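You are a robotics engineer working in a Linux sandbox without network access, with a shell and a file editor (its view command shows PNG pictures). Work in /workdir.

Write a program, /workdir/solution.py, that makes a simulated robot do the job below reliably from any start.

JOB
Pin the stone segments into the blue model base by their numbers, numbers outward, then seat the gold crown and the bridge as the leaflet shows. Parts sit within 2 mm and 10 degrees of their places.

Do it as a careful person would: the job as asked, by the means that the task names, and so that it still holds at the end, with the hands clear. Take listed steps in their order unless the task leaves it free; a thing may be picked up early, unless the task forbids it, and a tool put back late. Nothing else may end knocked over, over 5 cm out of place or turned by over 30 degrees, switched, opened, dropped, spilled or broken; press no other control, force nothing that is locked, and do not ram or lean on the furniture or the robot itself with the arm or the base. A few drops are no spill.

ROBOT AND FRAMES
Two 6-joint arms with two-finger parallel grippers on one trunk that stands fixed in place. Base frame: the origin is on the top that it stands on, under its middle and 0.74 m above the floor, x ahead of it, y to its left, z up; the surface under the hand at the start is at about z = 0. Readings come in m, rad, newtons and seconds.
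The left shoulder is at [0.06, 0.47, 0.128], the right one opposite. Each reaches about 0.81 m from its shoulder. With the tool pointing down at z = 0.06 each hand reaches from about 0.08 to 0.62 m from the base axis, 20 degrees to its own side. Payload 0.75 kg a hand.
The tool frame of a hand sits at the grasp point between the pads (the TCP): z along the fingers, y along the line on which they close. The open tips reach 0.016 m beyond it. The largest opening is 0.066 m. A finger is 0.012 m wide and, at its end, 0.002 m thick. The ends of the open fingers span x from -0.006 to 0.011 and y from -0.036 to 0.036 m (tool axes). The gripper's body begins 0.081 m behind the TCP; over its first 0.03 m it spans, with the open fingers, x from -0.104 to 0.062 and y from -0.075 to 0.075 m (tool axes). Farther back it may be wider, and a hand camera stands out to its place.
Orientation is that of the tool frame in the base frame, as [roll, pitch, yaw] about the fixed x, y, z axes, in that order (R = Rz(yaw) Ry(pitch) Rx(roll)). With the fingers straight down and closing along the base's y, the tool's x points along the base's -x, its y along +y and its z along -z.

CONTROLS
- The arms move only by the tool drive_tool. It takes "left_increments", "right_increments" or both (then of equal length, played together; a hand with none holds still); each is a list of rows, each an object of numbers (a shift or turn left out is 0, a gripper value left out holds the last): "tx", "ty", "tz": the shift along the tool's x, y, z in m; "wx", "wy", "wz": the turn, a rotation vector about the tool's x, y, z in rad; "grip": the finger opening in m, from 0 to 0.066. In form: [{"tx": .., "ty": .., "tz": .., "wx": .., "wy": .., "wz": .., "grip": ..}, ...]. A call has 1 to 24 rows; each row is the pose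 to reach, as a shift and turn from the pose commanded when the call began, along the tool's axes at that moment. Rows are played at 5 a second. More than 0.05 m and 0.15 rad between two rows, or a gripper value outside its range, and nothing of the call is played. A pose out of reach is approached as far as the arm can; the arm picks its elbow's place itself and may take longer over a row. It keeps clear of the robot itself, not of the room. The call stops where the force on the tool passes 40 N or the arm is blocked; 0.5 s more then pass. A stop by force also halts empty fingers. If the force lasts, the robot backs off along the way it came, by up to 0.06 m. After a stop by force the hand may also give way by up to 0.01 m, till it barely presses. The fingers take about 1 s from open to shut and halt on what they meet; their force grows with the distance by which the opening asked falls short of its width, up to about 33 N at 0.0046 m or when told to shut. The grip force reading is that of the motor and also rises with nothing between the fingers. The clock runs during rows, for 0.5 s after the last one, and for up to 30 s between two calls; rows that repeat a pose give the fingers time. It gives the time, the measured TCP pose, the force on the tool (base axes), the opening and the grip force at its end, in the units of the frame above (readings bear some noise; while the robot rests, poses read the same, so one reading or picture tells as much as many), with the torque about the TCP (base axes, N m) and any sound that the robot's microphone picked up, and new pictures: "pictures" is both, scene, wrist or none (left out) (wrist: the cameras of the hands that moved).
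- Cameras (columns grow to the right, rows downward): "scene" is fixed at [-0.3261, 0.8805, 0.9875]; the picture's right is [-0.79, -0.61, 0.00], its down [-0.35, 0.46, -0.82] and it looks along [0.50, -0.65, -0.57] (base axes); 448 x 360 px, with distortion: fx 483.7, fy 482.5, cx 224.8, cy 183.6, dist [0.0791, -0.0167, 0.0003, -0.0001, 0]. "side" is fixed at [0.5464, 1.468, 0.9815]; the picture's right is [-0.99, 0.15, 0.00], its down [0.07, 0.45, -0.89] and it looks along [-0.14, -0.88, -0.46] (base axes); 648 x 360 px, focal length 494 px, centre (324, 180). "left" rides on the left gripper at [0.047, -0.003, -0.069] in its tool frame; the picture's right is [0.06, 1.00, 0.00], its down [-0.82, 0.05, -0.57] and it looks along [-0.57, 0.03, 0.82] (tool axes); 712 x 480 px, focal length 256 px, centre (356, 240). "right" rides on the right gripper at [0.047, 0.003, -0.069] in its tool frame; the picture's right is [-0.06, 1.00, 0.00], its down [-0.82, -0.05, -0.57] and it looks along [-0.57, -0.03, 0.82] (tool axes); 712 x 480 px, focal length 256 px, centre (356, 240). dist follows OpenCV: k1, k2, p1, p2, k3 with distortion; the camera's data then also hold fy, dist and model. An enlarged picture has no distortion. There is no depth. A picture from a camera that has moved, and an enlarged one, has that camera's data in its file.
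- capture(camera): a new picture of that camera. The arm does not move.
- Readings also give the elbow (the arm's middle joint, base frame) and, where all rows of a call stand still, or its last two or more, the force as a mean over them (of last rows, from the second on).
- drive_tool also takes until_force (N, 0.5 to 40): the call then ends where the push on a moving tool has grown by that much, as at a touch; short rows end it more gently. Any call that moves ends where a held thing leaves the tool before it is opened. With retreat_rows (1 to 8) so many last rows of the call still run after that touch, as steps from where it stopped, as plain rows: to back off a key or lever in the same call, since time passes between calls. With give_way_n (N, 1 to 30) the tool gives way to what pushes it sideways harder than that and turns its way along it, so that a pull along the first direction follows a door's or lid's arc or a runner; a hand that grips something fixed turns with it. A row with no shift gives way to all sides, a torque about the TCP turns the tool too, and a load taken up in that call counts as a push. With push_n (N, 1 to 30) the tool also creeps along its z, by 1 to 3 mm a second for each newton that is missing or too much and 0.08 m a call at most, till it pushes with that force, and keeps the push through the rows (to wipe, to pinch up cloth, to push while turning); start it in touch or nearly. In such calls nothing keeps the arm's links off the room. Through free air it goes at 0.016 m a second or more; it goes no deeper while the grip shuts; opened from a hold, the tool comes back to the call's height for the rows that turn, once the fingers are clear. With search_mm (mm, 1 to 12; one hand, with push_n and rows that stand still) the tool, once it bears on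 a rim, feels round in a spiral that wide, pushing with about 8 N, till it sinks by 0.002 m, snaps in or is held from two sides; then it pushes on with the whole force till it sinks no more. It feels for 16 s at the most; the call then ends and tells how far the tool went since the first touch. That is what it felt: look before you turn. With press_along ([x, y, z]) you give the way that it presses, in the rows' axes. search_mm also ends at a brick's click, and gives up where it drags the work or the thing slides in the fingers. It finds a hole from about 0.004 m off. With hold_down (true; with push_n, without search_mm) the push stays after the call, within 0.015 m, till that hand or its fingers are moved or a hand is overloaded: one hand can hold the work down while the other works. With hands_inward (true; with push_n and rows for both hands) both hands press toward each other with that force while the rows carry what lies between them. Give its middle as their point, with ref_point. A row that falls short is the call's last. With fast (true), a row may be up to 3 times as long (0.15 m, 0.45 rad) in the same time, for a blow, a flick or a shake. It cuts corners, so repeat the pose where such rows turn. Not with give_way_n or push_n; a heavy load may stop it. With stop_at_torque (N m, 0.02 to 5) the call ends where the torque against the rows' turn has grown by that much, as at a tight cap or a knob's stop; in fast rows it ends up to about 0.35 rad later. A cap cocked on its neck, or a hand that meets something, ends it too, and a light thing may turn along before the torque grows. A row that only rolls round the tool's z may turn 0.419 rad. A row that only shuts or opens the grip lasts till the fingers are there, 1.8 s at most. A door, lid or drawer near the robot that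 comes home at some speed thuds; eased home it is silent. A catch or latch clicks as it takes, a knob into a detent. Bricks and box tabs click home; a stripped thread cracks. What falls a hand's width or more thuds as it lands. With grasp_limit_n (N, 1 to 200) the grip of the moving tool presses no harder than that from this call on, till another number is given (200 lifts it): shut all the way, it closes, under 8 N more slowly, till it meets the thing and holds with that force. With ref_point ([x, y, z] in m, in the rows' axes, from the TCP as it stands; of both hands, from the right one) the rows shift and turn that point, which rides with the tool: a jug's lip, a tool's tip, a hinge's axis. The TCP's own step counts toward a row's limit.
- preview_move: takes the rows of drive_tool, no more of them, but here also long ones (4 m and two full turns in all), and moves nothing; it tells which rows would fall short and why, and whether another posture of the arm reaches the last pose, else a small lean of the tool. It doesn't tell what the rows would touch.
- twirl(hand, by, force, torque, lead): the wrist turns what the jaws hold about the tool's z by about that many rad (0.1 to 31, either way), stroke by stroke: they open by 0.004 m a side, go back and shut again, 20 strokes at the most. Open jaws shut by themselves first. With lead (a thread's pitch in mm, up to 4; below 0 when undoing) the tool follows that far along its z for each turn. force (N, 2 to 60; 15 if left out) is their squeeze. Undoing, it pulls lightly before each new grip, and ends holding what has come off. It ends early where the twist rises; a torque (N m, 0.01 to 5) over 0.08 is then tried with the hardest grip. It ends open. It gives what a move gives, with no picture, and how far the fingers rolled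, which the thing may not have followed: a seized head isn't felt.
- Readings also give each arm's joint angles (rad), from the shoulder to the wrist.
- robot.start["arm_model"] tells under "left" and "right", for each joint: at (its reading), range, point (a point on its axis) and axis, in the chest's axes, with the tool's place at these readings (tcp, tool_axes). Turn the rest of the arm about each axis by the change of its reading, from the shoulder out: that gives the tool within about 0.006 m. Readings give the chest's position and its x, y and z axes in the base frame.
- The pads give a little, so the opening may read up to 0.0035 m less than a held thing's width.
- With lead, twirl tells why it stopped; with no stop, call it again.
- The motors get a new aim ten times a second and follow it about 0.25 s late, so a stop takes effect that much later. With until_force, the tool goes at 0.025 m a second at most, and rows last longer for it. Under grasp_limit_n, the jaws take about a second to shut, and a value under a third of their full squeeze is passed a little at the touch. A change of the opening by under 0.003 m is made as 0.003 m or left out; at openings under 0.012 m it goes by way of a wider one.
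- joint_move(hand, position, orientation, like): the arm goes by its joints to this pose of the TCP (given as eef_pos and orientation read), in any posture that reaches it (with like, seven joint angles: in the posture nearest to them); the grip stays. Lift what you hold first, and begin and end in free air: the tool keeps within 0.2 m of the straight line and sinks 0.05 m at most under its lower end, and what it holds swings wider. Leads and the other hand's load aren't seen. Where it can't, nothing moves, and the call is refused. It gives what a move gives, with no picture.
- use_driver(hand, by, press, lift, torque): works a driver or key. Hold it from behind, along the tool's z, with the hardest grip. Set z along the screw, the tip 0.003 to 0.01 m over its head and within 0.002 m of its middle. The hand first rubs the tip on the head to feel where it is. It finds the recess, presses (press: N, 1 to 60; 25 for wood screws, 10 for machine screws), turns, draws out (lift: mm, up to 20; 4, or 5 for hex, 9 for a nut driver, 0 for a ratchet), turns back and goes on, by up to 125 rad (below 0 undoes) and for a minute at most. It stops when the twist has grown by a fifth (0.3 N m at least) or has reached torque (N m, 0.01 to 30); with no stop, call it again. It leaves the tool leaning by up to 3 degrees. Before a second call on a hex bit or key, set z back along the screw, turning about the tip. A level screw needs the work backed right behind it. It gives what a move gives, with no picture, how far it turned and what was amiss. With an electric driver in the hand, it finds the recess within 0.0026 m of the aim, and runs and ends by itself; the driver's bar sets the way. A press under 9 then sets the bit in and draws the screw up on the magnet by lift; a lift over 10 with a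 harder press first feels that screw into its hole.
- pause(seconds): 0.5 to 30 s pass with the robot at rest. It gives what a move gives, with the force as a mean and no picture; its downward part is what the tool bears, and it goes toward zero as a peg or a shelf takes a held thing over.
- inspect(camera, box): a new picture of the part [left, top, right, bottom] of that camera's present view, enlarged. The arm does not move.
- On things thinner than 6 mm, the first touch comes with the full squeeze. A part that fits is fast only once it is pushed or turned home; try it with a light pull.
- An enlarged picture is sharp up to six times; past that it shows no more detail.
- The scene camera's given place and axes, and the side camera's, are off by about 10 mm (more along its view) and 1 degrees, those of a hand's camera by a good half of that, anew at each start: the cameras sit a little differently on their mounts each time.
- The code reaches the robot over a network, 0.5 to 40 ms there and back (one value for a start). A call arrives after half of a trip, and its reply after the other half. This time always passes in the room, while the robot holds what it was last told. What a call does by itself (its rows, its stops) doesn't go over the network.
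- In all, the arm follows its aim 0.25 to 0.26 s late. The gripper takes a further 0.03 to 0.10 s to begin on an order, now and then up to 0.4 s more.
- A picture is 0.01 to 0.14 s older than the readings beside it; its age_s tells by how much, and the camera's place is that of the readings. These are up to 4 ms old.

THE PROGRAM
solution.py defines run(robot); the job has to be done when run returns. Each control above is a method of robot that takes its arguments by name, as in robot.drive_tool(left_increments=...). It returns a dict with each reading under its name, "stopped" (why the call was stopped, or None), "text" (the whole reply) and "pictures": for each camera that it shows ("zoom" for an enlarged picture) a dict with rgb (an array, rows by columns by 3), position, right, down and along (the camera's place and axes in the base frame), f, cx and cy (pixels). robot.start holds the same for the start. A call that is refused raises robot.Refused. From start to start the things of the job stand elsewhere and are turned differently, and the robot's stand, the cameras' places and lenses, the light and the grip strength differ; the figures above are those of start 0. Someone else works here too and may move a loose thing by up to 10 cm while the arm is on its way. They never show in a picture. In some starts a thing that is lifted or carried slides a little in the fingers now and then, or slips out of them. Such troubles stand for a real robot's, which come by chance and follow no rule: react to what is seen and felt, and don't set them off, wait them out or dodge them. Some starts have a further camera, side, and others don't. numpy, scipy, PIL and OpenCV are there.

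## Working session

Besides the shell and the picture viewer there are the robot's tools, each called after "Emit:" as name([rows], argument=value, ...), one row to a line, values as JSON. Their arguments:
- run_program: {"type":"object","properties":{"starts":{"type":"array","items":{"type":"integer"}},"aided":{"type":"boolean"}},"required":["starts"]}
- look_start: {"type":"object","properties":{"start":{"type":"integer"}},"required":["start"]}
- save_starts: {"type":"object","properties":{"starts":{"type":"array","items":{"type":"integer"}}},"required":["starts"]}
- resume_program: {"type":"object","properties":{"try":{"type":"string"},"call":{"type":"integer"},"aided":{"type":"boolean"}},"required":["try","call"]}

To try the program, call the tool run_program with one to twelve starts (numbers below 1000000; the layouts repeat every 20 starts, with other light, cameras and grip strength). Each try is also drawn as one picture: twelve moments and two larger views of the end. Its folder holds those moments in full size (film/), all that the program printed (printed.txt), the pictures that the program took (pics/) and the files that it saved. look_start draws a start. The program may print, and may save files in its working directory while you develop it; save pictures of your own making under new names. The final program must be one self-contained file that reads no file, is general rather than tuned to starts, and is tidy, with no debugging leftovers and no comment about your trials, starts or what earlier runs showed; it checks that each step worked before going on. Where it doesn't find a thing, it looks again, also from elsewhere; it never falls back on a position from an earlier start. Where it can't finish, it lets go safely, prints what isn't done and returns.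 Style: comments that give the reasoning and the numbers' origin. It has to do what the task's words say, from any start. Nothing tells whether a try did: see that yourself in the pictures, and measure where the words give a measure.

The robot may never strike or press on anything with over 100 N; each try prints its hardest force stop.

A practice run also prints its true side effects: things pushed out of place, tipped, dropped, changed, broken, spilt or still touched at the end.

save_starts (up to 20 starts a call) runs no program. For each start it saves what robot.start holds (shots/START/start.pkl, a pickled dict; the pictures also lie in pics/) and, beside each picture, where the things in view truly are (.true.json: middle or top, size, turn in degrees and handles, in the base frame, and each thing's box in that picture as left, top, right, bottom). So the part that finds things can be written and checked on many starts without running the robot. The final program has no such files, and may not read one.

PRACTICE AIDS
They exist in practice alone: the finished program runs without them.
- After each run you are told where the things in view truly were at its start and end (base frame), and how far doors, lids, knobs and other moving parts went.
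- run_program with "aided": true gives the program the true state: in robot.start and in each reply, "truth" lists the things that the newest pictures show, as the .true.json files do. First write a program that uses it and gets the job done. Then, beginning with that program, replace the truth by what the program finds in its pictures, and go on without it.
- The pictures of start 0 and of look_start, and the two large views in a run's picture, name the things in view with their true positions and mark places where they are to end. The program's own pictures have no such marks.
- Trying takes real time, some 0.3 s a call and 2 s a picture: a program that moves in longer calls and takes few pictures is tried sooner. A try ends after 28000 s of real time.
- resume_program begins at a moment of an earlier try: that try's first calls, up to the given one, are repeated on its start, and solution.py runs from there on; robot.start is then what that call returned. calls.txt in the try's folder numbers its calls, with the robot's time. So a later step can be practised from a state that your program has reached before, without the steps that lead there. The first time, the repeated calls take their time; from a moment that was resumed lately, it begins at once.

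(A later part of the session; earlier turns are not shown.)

Emit:
run_program(starts=[3,10,12,13,18,19], aided=true)

```text
start 3: the program ran to its end; ended at 43 s after 29 calls; force stops 0; side effects: none; picture: runs/014_start3/film.png
truly, at the start (base frame, m): blue model base middle [0.352, -0.197, 0.015], turned 164.0 degrees; molar segment middle [0.231, -0.299, 0.024], turned -86.0 degrees; crown die middle [0.205, -0.179, 0.005], turned -35.0 degrees; three-tooth segment middle [0.252, -0.088, 0.018], turned 140.0 degrees; left incisor segment middle [0.066, -0.119, 0.007], turned -52.0 degrees; right incisor segment middle [0.424, -0.306, 0.018], turned 119.0 degrees; canine segment middle [0.172, -0.304, 0.018], turned -22.0 degrees; premolar die middle [0.446, -0.012, 0.003], turned -3.0 degrees; gap segment middle [0.397, -0.421, 0.005], turned 138.0 degrees; bridge die middle [0.164, -0.189, 0.005], turned -53.0 degrees; porcelain bridge middle [0.359, -0.033, 0.026], turned -86.0 degrees; incisal pin middle [0.44, 0.512, 0.049], turned -90.0 degrees; green upper model middle [0.343, 0.505, 0.014], turned -90.0 degrees; post rack middle [0.439, 0.56, 0.012], turned -90.0 degrees; articulator frame middle [0.307, 0.375, 0.011], turned -90.0 degrees; leaflet middle [0.608, 0.375, 0.133], turned -90.0 degrees
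truly, at the end (base frame, m): blue model base middle [0.352, -0.197, 0.015], turned 164.0 degrees; molar segment middle [0.231, -0.299, 0.024], turned -86.0 degrees; crown die middle [0.205, -0.179, 0.005], turned -35.0 degrees; three-tooth segment middle [0.252, -0.088, 0.018], turned 140.0 degrees; left incisor segment middle [0.066, -0.119, 0.007], turned -52.0 degrees; right incisor segment middle [0.424, -0.306, 0.018], turned 119.0 degrees; canine segment middle [0.172, -0.304, 0.018], turned -22.0 degrees; premolar die middle [0.446, -0.012, 0.003], turned -3.0 degrees; bridge die middle [0.164, -0.189, 0.005], turned -53.0 degrees; gold crown middle [0.356, 0.016, 0.026], turned -86.0 degrees; porcelain bridge middle [0.359, -0.033, 0.026], turned -86.0 degrees; incisal pin middle [0.44, 0.512, 0.049], turned -90.0 degrees; die rack middle [0.168, -0.053, 0.009], turned -103.0 degrees; green upper model middle [0.343, 0.505, 0.014], turned -90.0 degrees; post rack middle [0.439, 0.56, 0.012], turned -90.0 degrees; crown stand middle [0.357, -0.012, 0.013], turned -86.0 degrees
off [ 0.    0.   -0.22  0.76  2.17  2.01] cam [-0.43 -0.87  8.36  0.14 -0.27  0.15] mis [1.08 1.3  1.61 1.51 1.97 1.23] [ 345.53 -193.79   30.  ]
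wall -0.580 1 2 1 11

start 10: the program ran to its end; ended at 43 s after 29 calls; force stops 0; side effects: none; picture: runs/014_start10/film.png
truly, at the start (base frame, m): blue model base middle [0.317, -0.189, 0.015], turned 87.0 degrees; molar segment middle [0.16, -0.291, 0.004], turned -72.0 degrees; crown die middle [0.391, -0.34, 0.005], turned 98.0 degrees; three-tooth segment middle [0.155, 0.062, 0.018], turned -123.0 degrees; left incisor segment middle [0.145, 0.004, 0.018], turned 37.0 degrees; right incisor segment middle [0.227, -0.252, 0.018], turned 56.0 degrees; canine segment middle [0.102, -0.306, 0.018], turned -50.0 degrees; premolar die middle [0.318, 0.035, 0.003], turned 77.0 degrees; gap segment middle [0.279, -0.39, 0.004], turned -109.0 degrees; bridge die middle [0.197, -0.204, 0.005], turned -160.0 degrees; gold crown middle [0.331, -0.015, 0.026], turned -84.0 degrees; porcelain bridge middle [0.336, -0.064, 0.026], turned -84.0 degrees; incisal pin middle [0.39, 0.512, 0.049], turned -90.0 degrees; post rack middle [0.389, 0.56, 0.012], turned -90.0 degrees; green upper model middle [0.293, 0.505, 0.014], turned -90.0 degrees; leaflet middle [0.558, 0.375, 0.133], turned -90.0 degrees
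truly, at the end (base frame, m): blue model base middle [0.317, -0.189, 0.015], turned 87.0 degrees; molar segment middle [0.16, -0.291, 0.004], turned -72.0 degrees; crown die middle [0.391, -0.34, 0.005], turned 98.0 degrees; three-tooth segment middle [0.155, 0.062, 0.018], turned -123.0 degrees; left incisor segment middle [0.145, 0.004, 0.018], turned 37.0 degrees; right incisor segment middle [0.227, -0.252, 0.018], turned 56.0 degrees; canine segment middle [0.102, -0.306, 0.018], turned -50.0 degrees; premolar die middle [0.318, 0.035, 0.003], turned 77.0 degrees; gap segment middle [0.279, -0.39, 0.004], turned -109.0 degrees; bridge die middle [0.197, -0.204, 0.005], turned -160.0 degrees; gold crown middle [0.331, -0.015, 0.026], turned -84.0 degrees; porcelain bridge middle [0.336, -0.064, 0.026], turned -84.0 degrees; incisal pin middle [0.39, 0.512, 0.049], turned -90.0 degrees; die rack middle [0.219, -0.035, 0.009], turned -90.0 degrees; post rack middle [0.389, 0.56, 0.012], turned -90.0 degrees; green upper model middle [0.293, 0.505, 0.014], turned -90.0 degrees
off [ 0.   -0.35 -0.26  5.05  1.24  1.22] cam [-7.94 -7.16  1.38  0.41  0.17  0.06] mis [1.94 2.16 1.62 1.91 2.57 2.12] [ 308.04 -177.73   30.  ]
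wall -0.578 1 2 2 11

start 12: the program ran to its end; ended at 37 s after 27 calls; force stops 0; side effects: none; picture: runs/014_start12/film.png
truly, at the start (base frame, m): blue model base middle [0.249, -0.21, 0.015], turned -90.0 degrees; molar segment middle [0.286, -0.294, 0.004], turned -100.0 degrees; crown die middle [0.297, -0.383, 0.005], turned 111.0 degrees; three-tooth segment middle [0.085, 0.014, 0.018], turned 45.0 degrees; left incisor segment middle [0.022, -0.173, 0.018], turned 82.0 degrees; right incisor segment middle [0.15, -0.296, 0.018], turned 165.0 degrees; canine segment middle [0.28, -0.331, 0.018], turned 104.0 degrees; premolar die middle [0.464, -0.093, 0.003], turned -175.0 degrees; gap segment middle [0.099, -0.306, 0.005], turned -26.0 degrees; bridge die middle [0.35, -0.247, 0.005], turned 26.0 degrees; gold crown middle [0.314, 0.027, 0.026], turned -82.0 degrees; porcelain bridge middle [0.321, -0.022, 0.026], turned -82.0 degrees; incisal pin middle [0.39, 0.512, 0.049], turned -90.0 degrees; post rack middle [0.389, 0.56, 0.012], turned -90.0 degrees; green upper model middle [0.293, 0.505, 0.014], turned -90.0 degrees; leaflet middle [0.558, 0.375, 0.133], turned -90.0 degrees
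truly, at the end (base frame, m): blue model base middle [0.249, -0.21, 0.015], turned -90.0 degrees; molar segment middle [0.286, -0.294, 0.004], turned -100.0 degrees; crown die middle [0.297, -0.383, 0.005], turned 111.0 degrees; three-tooth segment middle [0.085, 0.014, 0.018], turned 45.0 degrees; left incisor segment middle [0.022, -0.173, 0.018], turned 82.0 degrees; right incisor segment middle [0.15, -0.296, 0.018], turned 165.0 degrees; canine segment middle [0.28, -0.331, 0.018], turned 104.0 degrees; premolar die middle [0.464, -0.093, 0.003], turned -175.0 degrees; gap segment middle [0.099, -0.306, 0.005], turned -26.0 degrees; bridge die middle [0.35, -0.247, 0.005], turned 26.0 degrees; gold crown middle [0.314, 0.027, 0.026], turned -82.0 degrees; porcelain bridge middle [0.321, -0.022, 0.026], turned -82.0 degrees; incisal pin middle [0.39, 0.512, 0.049], turned -90.0 degrees; post rack middle [0.389, 0.56, 0.012], turned -90.0 degrees; die rack middle [0.219, -0.035, 0.009], turned -90.0 degrees; green upper model middle [0.293, 0.505, 0.014], turned -90.0 degrees
off [ 0.   -0.02 -0.06 -1.85 -1.    0.38] cam [-1.19 -1.36  5.56  0.26  0.53  0.36] mis [1.1  0.48 0.9  0.62 0.62] [ 253.23 -212.71   30.  ]
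wall -0.583 1 2 1 10

start 13: the program ran to its end; ended at 37 s after 27 calls; force stops 0; side effects: none; picture: runs/014_start13/film.png
truly, at the start (base frame, m): blue model base middle [0.265, -0.248, 0.015], turned 96.0 degrees; molar segment middle [0.14, -0.339, 0.004], turned 31.0 degrees; crown die middle [0.249, -0.578, 0.005], turned -167.0 degrees; three-tooth segment middle [0.179, -0.02, 0.018], turned -83.0 degrees; left incisor segment middle [0.151, -0.168, 0.018], turned -88.0 degrees; right incisor segment middle [0.342, -0.391, 0.018], turned -171.0 degrees; canine segment middle [0.366, -0.436, 0.018], turned -62.0 degrees; premolar die middle [0.378, 0.016, 0.003], turned 124.0 degrees; gap segment middle [0.277, -0.543, 0.005], turned 78.0 degrees; bridge die middle [0.104, -0.062, 0.005], turned -76.0 degrees; gold crown middle [0.358, -0.066, 0.026], turned -113.0 degrees; porcelain bridge middle [0.339, -0.112, 0.026], turned -113.0 degrees; incisal pin middle [0.44, 0.462, 0.049], turned -90.0 degrees; green upper model middle [0.343, 0.455, 0.014], turned -90.0 degrees; post rack middle [0.439, 0.51, 0.012], turned -90.0 degrees; die rack middle [0.269, -0.445, 0.009], turned -90.0 degrees
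truly, at the end (base frame, m): blue model base middle [0.265, -0.248, 0.015], turned 96.0 degrees; molar segment middle [0.14, -0.339, 0.004], turned 31.0 degrees; crown die middle [0.249, -0.578, 0.005], turned -167.0 degrees; three-tooth segment middle [0.179, -0.02, 0.018], turned -83.0 degrees; left incisor segment middle [0.151, -0.168, 0.018], turned -88.0 degrees; right incisor segment middle [0.342, -0.391, 0.018], turned -171.0 degrees; canine segment middle [0.366, -0.436, 0.018], turned -62.0 degrees; premolar die middle [0.378, 0.016, 0.003], turned 124.0 degrees; bridge die middle [0.104, -0.062, 0.005], turned -76.0 degrees; gold crown middle [0.358, -0.066, 0.026], turned -113.0 degrees; porcelain bridge middle [0.339, -0.112, 0.026], turned -113.0 degrees; incisal pin middle [0.44, 0.462, 0.049], turned -90.0 degrees; die rack middle [0.269, -0.085, 0.009], turned -90.0 degrees; green upper model middle [0.343, 0.455, 0.014], turned -90.0 degrees; post rack middle [0.439, 0.51, 0.012], turned -90.0 degrees; white mounting plate middle [0.349, 0.55, 0.015], turned -90.0 degrees
off [ 0.    0.22 -0.19 -3.66 -1.2  -2.71] cam [ 0.57 -5.7  -2.76  0.05 -0.57  0.5 ] mis [1.42 0.57 0.87 0.68 1.05] [ 276.71 -254.13   30.  ]
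wall -0.638 1 2 1 11

start 18: the program crashed; ended at 39 s after 26 calls; force stops 0; side effects: none; picture: runs/014_start18/film.png
truly, at the start (base frame, m): blue model base middle [0.31, -0.197, 0.015], turned -81.0 degrees; molar segment middle [0.208, -0.271, 0.004], turned -8.0 degrees; crown die middle [0.404, -0.492, 0.005], turned 171.0 degrees; three-tooth segment middle [0.22, 0.018, 0.018], turned -155.0 degrees; left incisor segment middle [0.169, -0.196, 0.018], turned 109.0 degrees; right incisor segment middle [0.415, -0.278, 0.018], turned -124.0 degrees; canine segment middle [0.408, -0.341, 0.018], turned 125.0 degrees; premolar die middle [0.216, -0.183, 0.003], turned -49.0 degrees; gap segment middle [0.194, -0.361, 0.005], turned -22.0 degrees; bridge die middle [0.231, 0.106, 0.008], turned 77.0 degrees; gold crown middle [0.352, 0.012, 0.026], turned -72.0 degrees; porcelain bridge middle [0.368, -0.035, 0.026], turned -72.0 degrees; die rack middle [0.269, -0.035, 0.009], turned -90.0 degrees; crown stand middle [0.361, -0.015, 0.013], turned -72.0 degrees; purple bite record middle [0.218, 0.15, 0.004], turned -96.0 degrees; upper arm middle [0.376, 0.16, 0.008], turned -90.0 degrees
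truly, at the end (base frame, m): blue model base middle [0.31, -0.197, 0.015], turned -81.0 degrees; molar segment middle [0.208, -0.271, 0.004], turned -8.0 degrees; crown die middle [0.404, -0.492, 0.005], turned 171.0 degrees; three-tooth segment middle [0.22, 0.018, 0.018], turned -155.0 degrees; left incisor segment middle [0.169, -0.196, 0.018], turned 109.0 degrees; right incisor segment middle [0.415, -0.278, 0.018], turned -124.0 degrees; canine segment middle [0.408, -0.341, 0.018], turned 125.0 degrees; premolar die middle [0.216, -0.183, 0.003], turned -49.0 degrees; gap segment middle [0.194, -0.361, 0.005], turned -22.0 degrees; bridge die middle [0.231, 0.106, 0.008], turned 77.0 degrees; gold crown middle [0.352, 0.012, 0.026], turned -72.0 degrees; porcelain bridge middle [0.368, -0.035, 0.026], turned -72.0 degrees; crown stand middle [0.361, -0.015, 0.013], turned -72.0 degrees; die rack middle [0.269, -0.035, 0.009], turned -90.0 degrees; leaflet middle [0.548, -0.155, 0.133], turned -92.0 degrees; purple bite record middle [0.218, 0.15, 0.004], turned -96.0 degrees
off [ 0.   -0.06  0.15 -2.73 -0.12 -0.67] cam [ 2.84 -0.09 -4.81  0.41 -0.18  0.19] mis [1.36 0.87 0.94 0.9  1.05 1.08] [ 312.   -203.43   30.  ]
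Traceback (most recent call last):
  File "solution.py", line 1222, in run
    J.kind=dict(kind='survey'); P=J.survey()
                                  ~~~~~~~~^^
  File "solution.py", line 1193, in survey
    mover.travel(leant)
    ~~~~~~~~~~~~^^^^^^^
  File "solution.py", line 802, in travel
    raise Trouble(f"the arm did not arrive: {stopped}")
<run_path>.Trouble: the arm did not arrive: None

start 19: the program ran to its end; ended at 41 s after 28 calls; force stops 0; side effects: none; picture: runs/014_start19/film.png
truly, at the start (base frame, m): blue model base middle [0.257, -0.192, 0.015], turned -175.0 degrees; molar segment middle [0.233, -0.289, 0.004], turned 99.0 degrees; crown die middle [0.417, -0.329, 0.005], turned -122.0 degrees; three-tooth segment middle [0.219, 0.023, 0.018], turned -128.0 degrees; left incisor segment middle [0.106, -0.175, 0.018], turned -143.0 degrees; right incisor segment middle [0.33, -0.331, 0.018], turned -176.0 degrees; canine segment middle [0.353, -0.474, 0.018], turned 11.0 degrees; premolar die middle [0.4, 0.065, 0.003], turned -72.0 degrees; gap segment middle [0.116, -0.249, 0.005], turned -4.0 degrees; bridge die middle [0.141, -0.31, 0.005], turned 175.0 degrees; gold crown middle [0.344, -0.011, 0.026], turned -57.0 degrees; porcelain bridge middle [0.372, -0.052, 0.026], turned -57.0 degrees; incisal pin middle [0.44, 0.512, 0.049], turned -90.0 degrees; green upper model middle [0.343, 0.505, 0.014], turned -90.0 degrees; die rack middle [0.269, -0.395, 0.009], turned -90.0 degrees; post rack middle [0.439, 0.56, 0.012], turned -90.0 degrees
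truly, at the end (base frame, m): blue model base middle [0.257, -0.192, 0.015], turned -175.0 degrees; molar segment middle [0.233, -0.289, 0.004], turned 99.0 degrees; crown die middle [0.417, -0.329, 0.005], turned -122.0 degrees; three-tooth segment middle [0.219, 0.023, 0.018], turned -128.0 degrees; left incisor segment middle [0.106, -0.175, 0.018], turned -143.0 degrees; right incisor segment middle [0.33, -0.331, 0.018], turned -176.0 degrees; canine segment middle [0.353, -0.474, 0.018], turned 11.0 degrees; premolar die middle [0.4, 0.065, 0.003], turned -72.0 degrees; gap segment middle [0.116, -0.249, 0.005], turned -4.0 degrees; bridge die middle [0.141, -0.31, 0.005], turned 175.0 degrees; gold crown middle [0.344, -0.011, 0.026], turned -57.0 degrees; porcelain bridge middle [0.372, -0.052, 0.026], turned -57.0 degrees; die rack middle [0.269, -0.035, 0.009], turned -90.0 degrees; incisal pin middle [0.44, 0.512, 0.049], turned -90.0 degrees; crown stand middle [0.36, -0.035, 0.013], turned -57.0 degrees; green upper model middle [0.343, 0.505, 0.014], turned -90.0 degrees
off [ 0.    0.1  -0.06 -0.05 -1.13  1.02] cam [ 2.14  2.1   6.05 -0.2  -0.17 -0.18] mis [1.01 1.51 1.31 1.03 0.72] [ 260.28 -189.69   30.  ]
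wall -0.579 1 2 1 11
```

```bash
cd /workdir/dev; python3 t_survey.py '014*'
```

```text
10 t 1.4 wall -0.572 racks 2 stands 2 spots 11 [7, 17, 20, 17, 12, 12, 22, 7, 9] base err [-8.965 11.273]
12 t 1.1 wall -0.583 racks 2 stands 1 spots 10 [5, 6, 7, 158, 3, 8, 15, 8, 5] base err [ 4.234 -2.707]
13 t 1.2 wall -0.638 racks 2 stands 1 spots 11 [8, 5, 14, 13, 9, 11, 13, 5, 17] base err [11.714 -6.135]
18 t 0.8 wall -0.586 racks 2 stands 2 spots 9 [2, 7, 8, 1, 9, 11, 6, 2, 82] base err [ 2.004 -6.433]
19 t 1.3 wall -0.579 racks 2 stands 1 spots 11 [2, 3, 3, 4, 7, 6, 1, 5, 15] base err [3.281 2.314]
3 t 1.1 wall -0.580 racks 2 stands 1 spots 11 [6, 6, 4, 5, 5, 8, 12, 9, 5] base err [-6.467  3.209]
```

View /tmp/m.png

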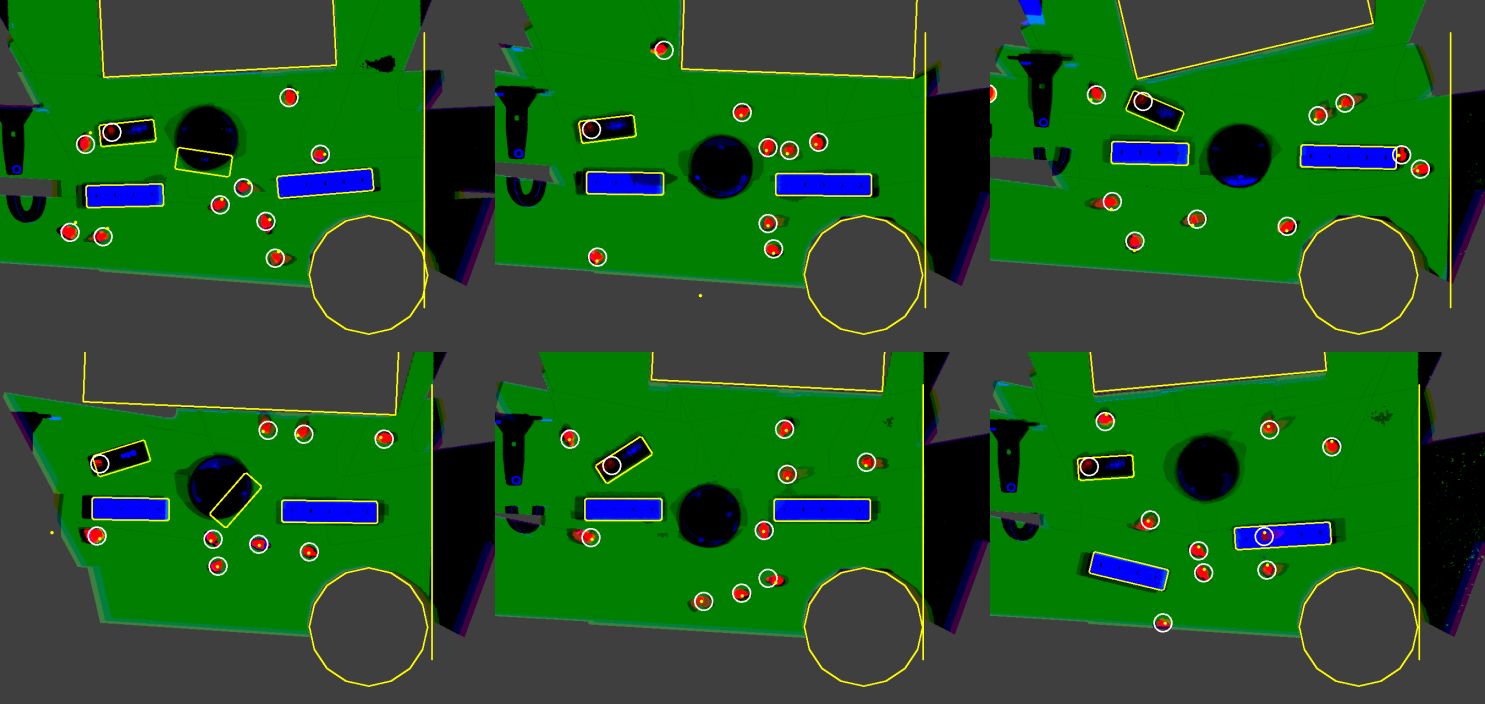

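```bash
cd /workdir; tail -n 4 runs/014_start18/calls.txt | cut -c1-1500; ls runs/014_start18; grep -o "upper arm[^;]*" -r shots/18/pics/*.json | head -2 | cut -c1-200
```

```text
23 35.1 s capture
24 37.7 s drive_tool
25 37.7 s capture
26 39.3 s drive_tool
calls.txt
film
film.png
log.pkl
pics
printed.txt
solution.py
shots/18/pics/000_left.true.json:upper arm", "centre": [0.376, 0.16, 0.008], "size": [0.112, 0.127, 0.016], "yaw": -90.0, "tilt": 0, "foot_top_z": [0.0, 0.016], "box": [392, 177, 473, 265]}]}
shots/18/pics/000_right.true.json:upper arm", "centre": [0.376, 0.16, 0.008], "size": [0.112, 0.127, 0.016], "yaw": -90.0, "tilt": 0, "foot_top_z": [0.0, 0.016]}]}
```

```bash
cd /workdir && ls dev dev/src && wc -l dev/src/*.py
```

```text
dev:
X2.pkl
base_fit.pkl
build.py
bundle.py
common.py
dbg.py
e1.py
e2.py
e3.py
e4.py
e5.py
e6.py
fit_arm.py
fit_base.py
fit_base2.py
lib.py
mont.py
plot.py
src
t_fing.py
t_fing2.py
t_survey.py
views.pkl
vis.py
x1.py
x2.py
x3.py
x4.py
x5.py
x6.py
xcommon.py

dev/src:
a_header.py
b_geometry.py
c_solids.py
d_models.py
d_robot_model.py
e_vision.py
f_colours.py
g_arm.py
h_room.py
i_calibration.py
j_survey.py
m_job.py
   13 dev/src/a_header.py
  102 dev/src/b_geometry.py
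  133 dev/src/c_solids.py
   41 dev/src/d_models.py
   59 dev/src/d_robot_model.py
  158 dev/src/e_vision.py
   76 dev/src/f_colours.py
  138 dev/src/g_arm.py
  127 dev/src/h_room.py
   60 dev/src/i_calibration.py
  196 dev/src/j_survey.py
   99 dev/src/m_job.py
 1202 total
```

```bash
cd /workdir/dev/src && cat a_header.py b_geometry.py c_solids.py d_models.py d_robot_model.py
```

```text
"""Builds the dental die model with the right arm and its hand camera."""
from dataclasses import dataclass, field
from functools import lru_cache
from itertools import product

import cv2
import numpy as np
from scipy.optimize import least_squares
from scipy.spatial import ConvexHull
from scipy.spatial.transform import Rotation

MM = 0.001
DEG = np.pi / 180


# ---------------------------------------------------------------------------
# Poses (4 x 4 matrices; most helpers also take stacks of them)
# ---------------------------------------------------------------------------

def shift(x, y, z):
    pose = np.eye(4)
    pose[:3, 3] = x, y, z
    return pose


def turn(axis, angle):
    """The turn about the axis 'x', 'y' or 'z' by one angle or by an array of them."""
    angle = np.asarray(angle, float)
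    i, j = {"x": (1, 2), "y": (2, 0), "z": (0, 1)}[axis]
    pose = np.tile(np.eye(4), angle.shape + (1, 1))
    pose[..., i, i] = pose[..., j, j] = np.cos(angle)
    pose[..., j, i] = np.sin(angle)
    pose[..., i, j] = -np.sin(angle)
    return pose


def inverse(pose):
    back = np.array(pose)
    back[..., :3, :3] = np.swapaxes(pose[..., :3, :3], -1, -2)
    back[..., :3, 3] = -np.einsum("...ij,...j->...i", back[..., :3, :3], pose[..., :3, 3])
    return back


def carry(pose, points):
    """Points, given in the axes of a pose (or of each in a stack), in the outer axes."""
    points = np.asarray(points, float)
    if points.ndim == 1:
        return pose[..., :3, :3] @ points + pose[..., :3, 3]
    return points @ np.swapaxes(pose[..., :3, :3], -1, -2) + pose[..., None, :3, 3]


def nudged(pose, step):
    """The pose shifted by step[:3] and turned about its own origin by step[3:], in the outer axes."""
    moved = np.array(pose)
    moved[..., :3, :3] = Rotation.from_rotvec(step[3:]).as_matrix() @ pose[..., :3, :3]
    moved[..., :3, 3] += step[:3]
    return moved


def step_between(start, end):
    """The step with which nudged() leads from start to end."""
    spin = Rotation.from_matrix(end[..., :3, :3] @ np.swapaxes(start[..., :3, :3], -1, -2))
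    return np.concatenate([end[..., :3, 3] - start[..., :3, 3], spin.as_rotvec()], -1)


def gap_between(one, other):
    """The distance and the angle between two poses."""
    step = step_between(one, other)
    return np.linalg.norm(step[..., :3], axis=-1), np.linalg.norm(step[..., 3:], axis=-1)


def unit(vectors):
    return vectors / np.maximum(np.linalg.norm(vectors, axis=-1, keepdims=True), 1e-12)


def heading(pose):
    """The angle of a pose's x axis about the vertical."""
    return np.arctan2(pose[..., 1, 0], pose[..., 0, 0])


# ---------------------------------------------------------------------------
# The right arm's kinematics (lengths and ranges as in robot.start["arm_model"])
# ---------------------------------------------------------------------------

SHOULDER = np.array([0.06, -0.47, 0.128])
UPPER_ARM, ELBOW_OFFSET, FOREARM, HAND = 0.3, 0.06, 0.3, 0.2
# The joints' ranges, less a margin. The wrist stays bent by 0.3 rad, off its singular pose.
JOINT_LOW = np.array([-1.2, -1.7, 0.36, -1.9, 0.30, -2.97])
JOINT_HIGH = np.array([2.3, 1.16, 2.95, 1.9, 2.14, 2.97])
FINGERS_DOWN = turn("y", np.pi)


def link_poses(joints):
    """The poses of the upper arm's rear corner, the elbow, the wrist and the tool."""
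    q = np.moveaxis(np.asarray(joints, float), -1, 0)
    corner = shift(*SHOULDER) @ turn("z", q[0]) @ turn("y", q[1]) @ shift(0, 0, UPPER_ARM)
    elbow = corner @ shift(ELBOW_OFFSET, 0, 0) @ turn("y", q[2])
    wrist = elbow @ shift(0, 0, FOREARM) @ turn("z", q[3]) @ turn("y", q[4])
    return corner, elbow, wrist, wrist @ turn("z", q[5]) @ shift(0, 0, HAND)


def joints_for(tool):
    """The joint angles, elbow up, for a tool pose; NaN where it is out of reach."""
    wrist = tool[..., :3, 3] - HAND * tool[..., :3, 2] - SHOULDER
    out, up = np.hypot(wrist[..., 0], wrist[..., 1]), wrist[..., 2]
    upper, slant = np.hypot(UPPER_ARM, ELBOW_OFFSET), np.arctan2(ELBOW_OFFSET, UPPER_ARM)
    cosine = (out ** 2 + up ** 2 - upper ** 2 - FOREARM ** 2) / (2 * upper * FOREARM)
    bend = np.arccos(np.where(abs(cosine) <= 1, cosine, np.nan))
    waist = np.arctan2(wrist[..., 1], wrist[..., 0])
    lean = np.arctan2(out, up) - np.arctan2(FOREARM * np.sin(bend), upper + FOREARM * np.cos(bend))
    rest = inverse(turn("z", waist) @ turn("y", lean + bend)) @ tool
    return np.stack([waist, lean - slant, bend + slant,
                     np.arctan2(rest[..., 1, 2], rest[..., 0, 2]),
                     np.arccos(np.clip(rest[..., 2, 2], -1, 1)),
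                     np.arctan2(rest[..., 2, 1], -rest[..., 2, 0])], -1)


# ---------------------------------------------------------------------------
# Solid models: what the camera's edges are matched with
# ---------------------------------------------------------------------------

class Loft:
    """A solid skinned over rings of corners (rings x corners x 3, in mm).

    Faces that meet at more than `crease` show an edge; else only the outline shows.
    `trust` weighs its edges in a fit: low where the model is only a likeness.
    """

    def __init__(self, rings, paint, crease=20 * DEG, trust=1.0, spacing=0.7):
        rings = np.asarray(rings, float) * MM
        self.paint, self.trust = paint, trust
        self.corners = rings.reshape(-1, 3)
        hull = ConvexHull(self.corners)
        self.outer_corners = self.corners[hull.vertices]
        self.planes = np.unique(hull.equations.round(6), axis=0)

        beside = np.roll(rings, -1, axis=1)
        sides = unit(np.cross(beside[1:] - rings[:-1], rings[1:] - beside[:-1]))
        caps = unit(np.cross(rings, beside).sum(1))
        faces = np.concatenate([np.broadcast_to(-caps[0], (1,) + sides.shape[1:]), sides,
                                np.broadcast_to(caps[-1], (1,) + sides.shape[1:])])
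        faces = faces * np.sign(caps[0] @ (rings[-1] - rings[0]).mean(0))
        pairs = [(rings, beside, faces[:-1], faces[1:]),
                 (rings[:-1], rings[1:], np.roll(faces[1:-1], 1, axis=1), faces[1:-1])]
        start, end, one, other = (np.concatenate([p[i].reshape(-1, 3) for p in pairs]) for i in range(4))
        sharp = (one * other).sum(1) < np.cos(crease)
        self.samples = edge_samples(start, end, one, other, sharp, spacing * MM)


def edge_samples(start, end, one, other, sharp, spacing):
    """Rows of point, direction, the two faces' normals and sharpness, evenly along edges."""
    counts = np.maximum(np.round(np.linalg.norm(end - start, axis=1) / spacing), 1).astype(int)
    edge = np.repeat(np.arange(len(start)), counts)
    along = np.concatenate([(np.arange(n) + 0.5) / n for n in counts])[:, None]
    points = start[edge] + along * (end - start)[edge]
    return np.column_stack([points, unit(end - start)[edge], one[edge], other[edge], sharp[edge]])


class Shape:
    """A rigid thing: lofts, and outlines (mm) that are cut into its upper faces."""

    def __init__(self, lofts, outlines=()):
        self.lofts = lofts
        blocks = [loft.samples for loft in lofts]
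        for outline in np.asarray(outlines, float) * MM:
            up = np.tile([0.0, 0.0, 1.0], (len(outline), 1))
            blocks.append(edge_samples(outline, np.roll(outline, -1, axis=0), up, up, np.ones(len(up)), 0.7 * MM))
        samples = np.concatenate(blocks)
        self.points, self.directions, self.one, self.other = np.split(samples[:, :12], 4, axis=1)
        self.sharp = samples[:, 12] > 0
        self.owner = np.concatenate([np.full(len(b), i if i < len(lofts) else 0) for i, b in enumerate(blocks)])
        self.trust = np.array([loft.trust for loft in lofts])[self.owner]
        corners = np.concatenate([loft.outer_corners for loft in lofts])
        self.hull = ConvexHull(corners)
        self.corners = corners[self.hull.vertices]
        self.middle = (corners.min(0) + corners.max(0)) / 2
        self.radius = np.linalg.norm(corners - self.middle, axis=1).max()

    def shown_edges(self, eye):
        """The samples that show from a point in its own axes, and the way across each edge."""
        sight = eye - self.points
        front_one, front_other = (self.one * sight).sum(1) > 0, (self.other * sight).sum(1) > 0
        shown = np.flatnonzero((front_one != front_other) | (self.sharp & front_one))
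        for index, loft in enumerate(self.lofts):
            shown = shown[(self.owner[shown] == index) | ~hidden_by(loft, eye, self.points[shown], -0.05 * MM)]
        across = np.where(self.sharp[shown, None], np.cross(self.directions[shown], sight[shown]),
                          self.one[shown] + self.other[shown])
        return shown, unit(across)


def hidden_by(loft, eye, points, margin):
    """Which points the loft's hull, grown by a margin, hides from the eye."""
    at_eye = loft.planes[:, :3] @ eye + loft.planes[:, 3] - margin
    rate = (points - eye) @ loft.planes[:, :3].T
    crossing = -at_eye / np.where(rate == 0, 1e-12, rate)
    enters = np.where(rate < 0, crossing, 0).max(1)
    return enters < np.where(rate >= 0, crossing, 1).min(1).clip(max=1)


def rectangle(length, width, z):
    return [(length / 2 * i, width / 2 * j, z) for i, j in ((1, 1), (-1, 1), (-1, -1), (1, -1))]


def rounded(length, width, corner, z):
    """A ring like a rectangle with its corners cut."""
    half = [(length / 2, width / 2 - corner), (length / 2 - corner, width / 2),
            (corner - length / 2, width / 2), (-length / 2, width / 2 - corner)]
    return [(side * x, side * y, z) for side in (1, -1) for x, y in half]


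def box(x, y, z, paint="black", spacing=8.0):
    """The box that spans the ranges x, y and z (mm)."""
    return Loft([[(x[i], y[j], level) for i, j in ((1, 1), (0, 1), (0, 0), (1, 0))] for level in z], paint, spacing=spacing)


def circle(radius, z, x=0.0, y=0.0, corners=12):
    """A ring of corners that encloses a circle."""
    angles = np.arange(corners) * 2 * np.pi / corners
    radius = radius / np.cos(np.pi / corners)
    return np.column_stack([x + radius * np.cos(angles), y + radius * np.sin(angles), np.full(corners, z)])


@dataclass(eq=False)
class Thing:
    """A shape in its place, and how far the arm is to stay from it."""
    shape: Shape
    pose: np.ndarray
    margin: float = 3 * MM

    @property
    def middle(self):
        return carry(self.pose, self.shape.middle)

    def distances(self, points, reach):
        """How far points lie outside of it (a little less by its corners), up to `reach`."""
        found = np.full(len(points), reach)
        near = np.flatnonzero(((points - self.middle) ** 2).sum(1) < (self.shape.radius + reach) ** 2)
        if len(near):
            local = carry(inverse(self.pose), points[near])
            for loft in self.shape.lofts:
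                found[near] = np.minimum(found[near], (local @ loft.planes[:, :3].T + loft.planes[:, 3]).max(1))
        return found


def clearance(points, things, reach=20 * MM):
    """The least room between points and things, beyond the things' margins."""
    points = points.reshape(-1, 3)
    return min([reach] + [thing.distances(points, reach + thing.margin).min() - thing.margin for thing in things])


BASE_TOP = 30 * MM
SLOT_SIZE = (3.3, 7.54)
# The middle (mm) of each of the base's slots 1 to 9, and the way outward there (degrees).
SLOT_PLACES = [(-26.87, 18.13, -175.9), (-25.63, 7.94, -169.3), (-20.51, -7.27, -152.9),
               (-7.88, -19.97, -111.9), (6.93, -20.33, -70.9), (18.27, -11.12, -33.6),
               (23.21, -1.04, -19.8), (25.54, 7.52, -11.1), (26.84, 17.72, -4.3)]
# A segment's axes: the origin where the pin leaves the stone, y outward, z up to the teeth.
SLOTS = {number: shift(x * MM, y * MM, 0) @ turn("z", (angle - 90) * DEG)
         for number, (x, y, angle) in enumerate(SLOT_PLACES, 1)}
HALF_OUTLINE = [(11.11, -39.26), (29.25, -29.19), (44.39, -1.93), (44.39, 30.32), (37.35, 35.39)]
BASE_OUTLINE = HALF_OUTLINE + [(-x, y) for x, y in reversed(HALF_OUTLINE)]


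def slot_outline(pose):
    return carry(pose, np.array(rectangle(*SLOT_SIZE, 0)) * MM) / MM


BLUE_BLOCK = Shape([Loft([[(x, y, z) for x, y in BASE_OUTLINE] for z in (-14, 0)], "blue", spacing=1.5)])
BASE_FACE = Shape([Loft([[(x, y, z) for x, y in BASE_OUTLINE] for z in (-0.05, 0)], "blue", spacing=1.5)],
                  [slot_outline(pose) for pose in SLOTS.values()])
# With the dark disc under it, as high as the studs on that.
BASE = Shape(BLUE_BLOCK.lofts + [Loft([circle(58, z, corners=16) for z in (-30, -7)], "dark", spacing=50)])

RACK_TOP, RACK_PITCH = 18 * MM, 34 * MM


class Rack(Shape):
    """A white bar with a row of slots; its origin is the middle of its top."""

    def __init__(self, count):
        self.length = count * RACK_PITCH + 4 * MM
        self.slots = [shift((i - (count - 1) / 2) * RACK_PITCH, 0, 0) for i in range(count)]
        super().__init__([Loft([rounded(self.length / MM, 40, 3, z) for z in (-RACK_TOP / MM, 0)], "white",
                               crease=50 * DEG, spacing=1.5)], [slot_outline(pose) for pose in self.slots])


RACKS = [Rack(4), Rack(5)]
STAND_TOP = 10 * MM
STAND = Shape([Loft([rounded(100, 40, 3, z) for z in (-10, 0)], "dark", crease=50 * DEG, spacing=1.5)])


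# ---------------------------------------------------------------------------
# The robot's own shapes (mm), measured in the hand cameras' pictures
# ---------------------------------------------------------------------------

WIDE_OPEN = 66 * MM
FINGER_TIP = np.array([3.8, 0, 15.3]) * MM      # the middle of the tips' edge, in the tool's axes
# Sections of a finger: z, least and greatest x, inner and outer face beyond half the opening.
FINGER_SECTIONS = [(15.3, -1.26, 8.86, 0.0, 1.56), (-12, -10.8, 14.3, 2.9, 13.6),
                   (-54, -30, 32, 5.0, 28), (-75, -30, 32, 5.0, 28)]
HAND_BODY = [box((-25, 25), (-76, 76), (-105, -75)),        # the fingers' rail
             box((47, 69), (-10, 14), (-89, -67)),          # the camera
             box((-110, -25), (-23, 23), (-150, -103)),     # the housing opposite
             box((-35, 45), (-35, 35), (-200, -105))]       # the gripper's motor


def finger_rings(opening, side, sections):
    return [[(x, side * (opening / MM / 2 + y), z) for x, y in ((low, inner), (high, inner), (high, outer), (low, outer))]
            for z, low, high, inner, outer in sections]


@lru_cache(maxsize=None)
def fingers(opening):
    """The fingers' ends, whose outline shows where the camera sits."""
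    shape = Shape([Loft(finger_rings(opening, side, FINGER_SECTIONS[:2]), "black", crease=np.pi, spacing=1.0)
                   for side in (-1, 1)])
    # Where the model is cut off, the real fingers go on.
    shape.trust = shape.trust * (shape.points[:, 2] > (FINGER_SECTIONS[1][0] + 0.5) * MM)
    return shape


@lru_cache(maxsize=None)
def hand_shape(opening):
    return Shape([Loft(finger_rings(opening, side, FINGER_SECTIONS[:3]), "black", spacing=50) for side in (-1, 1)])


@lru_cache(maxsize=None)
def hand_points(opening):
    """Points all over the hand, closest together at the fingertips."""
    levels = [15.3, 13, 10, 7, 4, 0, -4, -8, -12, -18, -25, -33, -42, -54, -66]
    table = np.array(FINGER_SECTIONS[::-1])
    sections = np.column_stack([np.interp(levels, table[:, 0], column) for column in table.T])
    rings = np.concatenate([finger_rings(opening, side, sections) for side in (-1, 1)]) * MM
    between = (rings + np.roll(rings, 1, axis=1)) / 2
    return np.concatenate([rings.reshape(-1, 3), between.reshape(-1, 3)] +
                          [part for loft in HAND_BODY for part in (loft.corners, loft.samples[:, :3])])


LINK_RADIUS = 45 * MM
FOOT_RADIUS = 108 * MM
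# The margins are those from which preview_move lets the hand pass.
OWN_PARTS = [
    Thing(Shape([Loft([circle(FOOT_RADIUS / MM - 3, z, corners=16) for z in (0, 22)], "black", spacing=50)]),
          shift(*SHOULDER[:2], 0), 7 * MM),
    Thing(Shape([Loft([circle(60, 0), circle(55, 175)], "black", spacing=50)]), shift(*SHOULDER[:2], 0), 22 * MM),
    Thing(Shape([Loft([circle(46, 0), circle(46, 45)], "black", spacing=50),
                 Loft([circle(36, 45), circle(32, 110), circle(32, 600, x=-150)], "black", spacing=50)]),
          np.eye(4), 4 * MM)]
```

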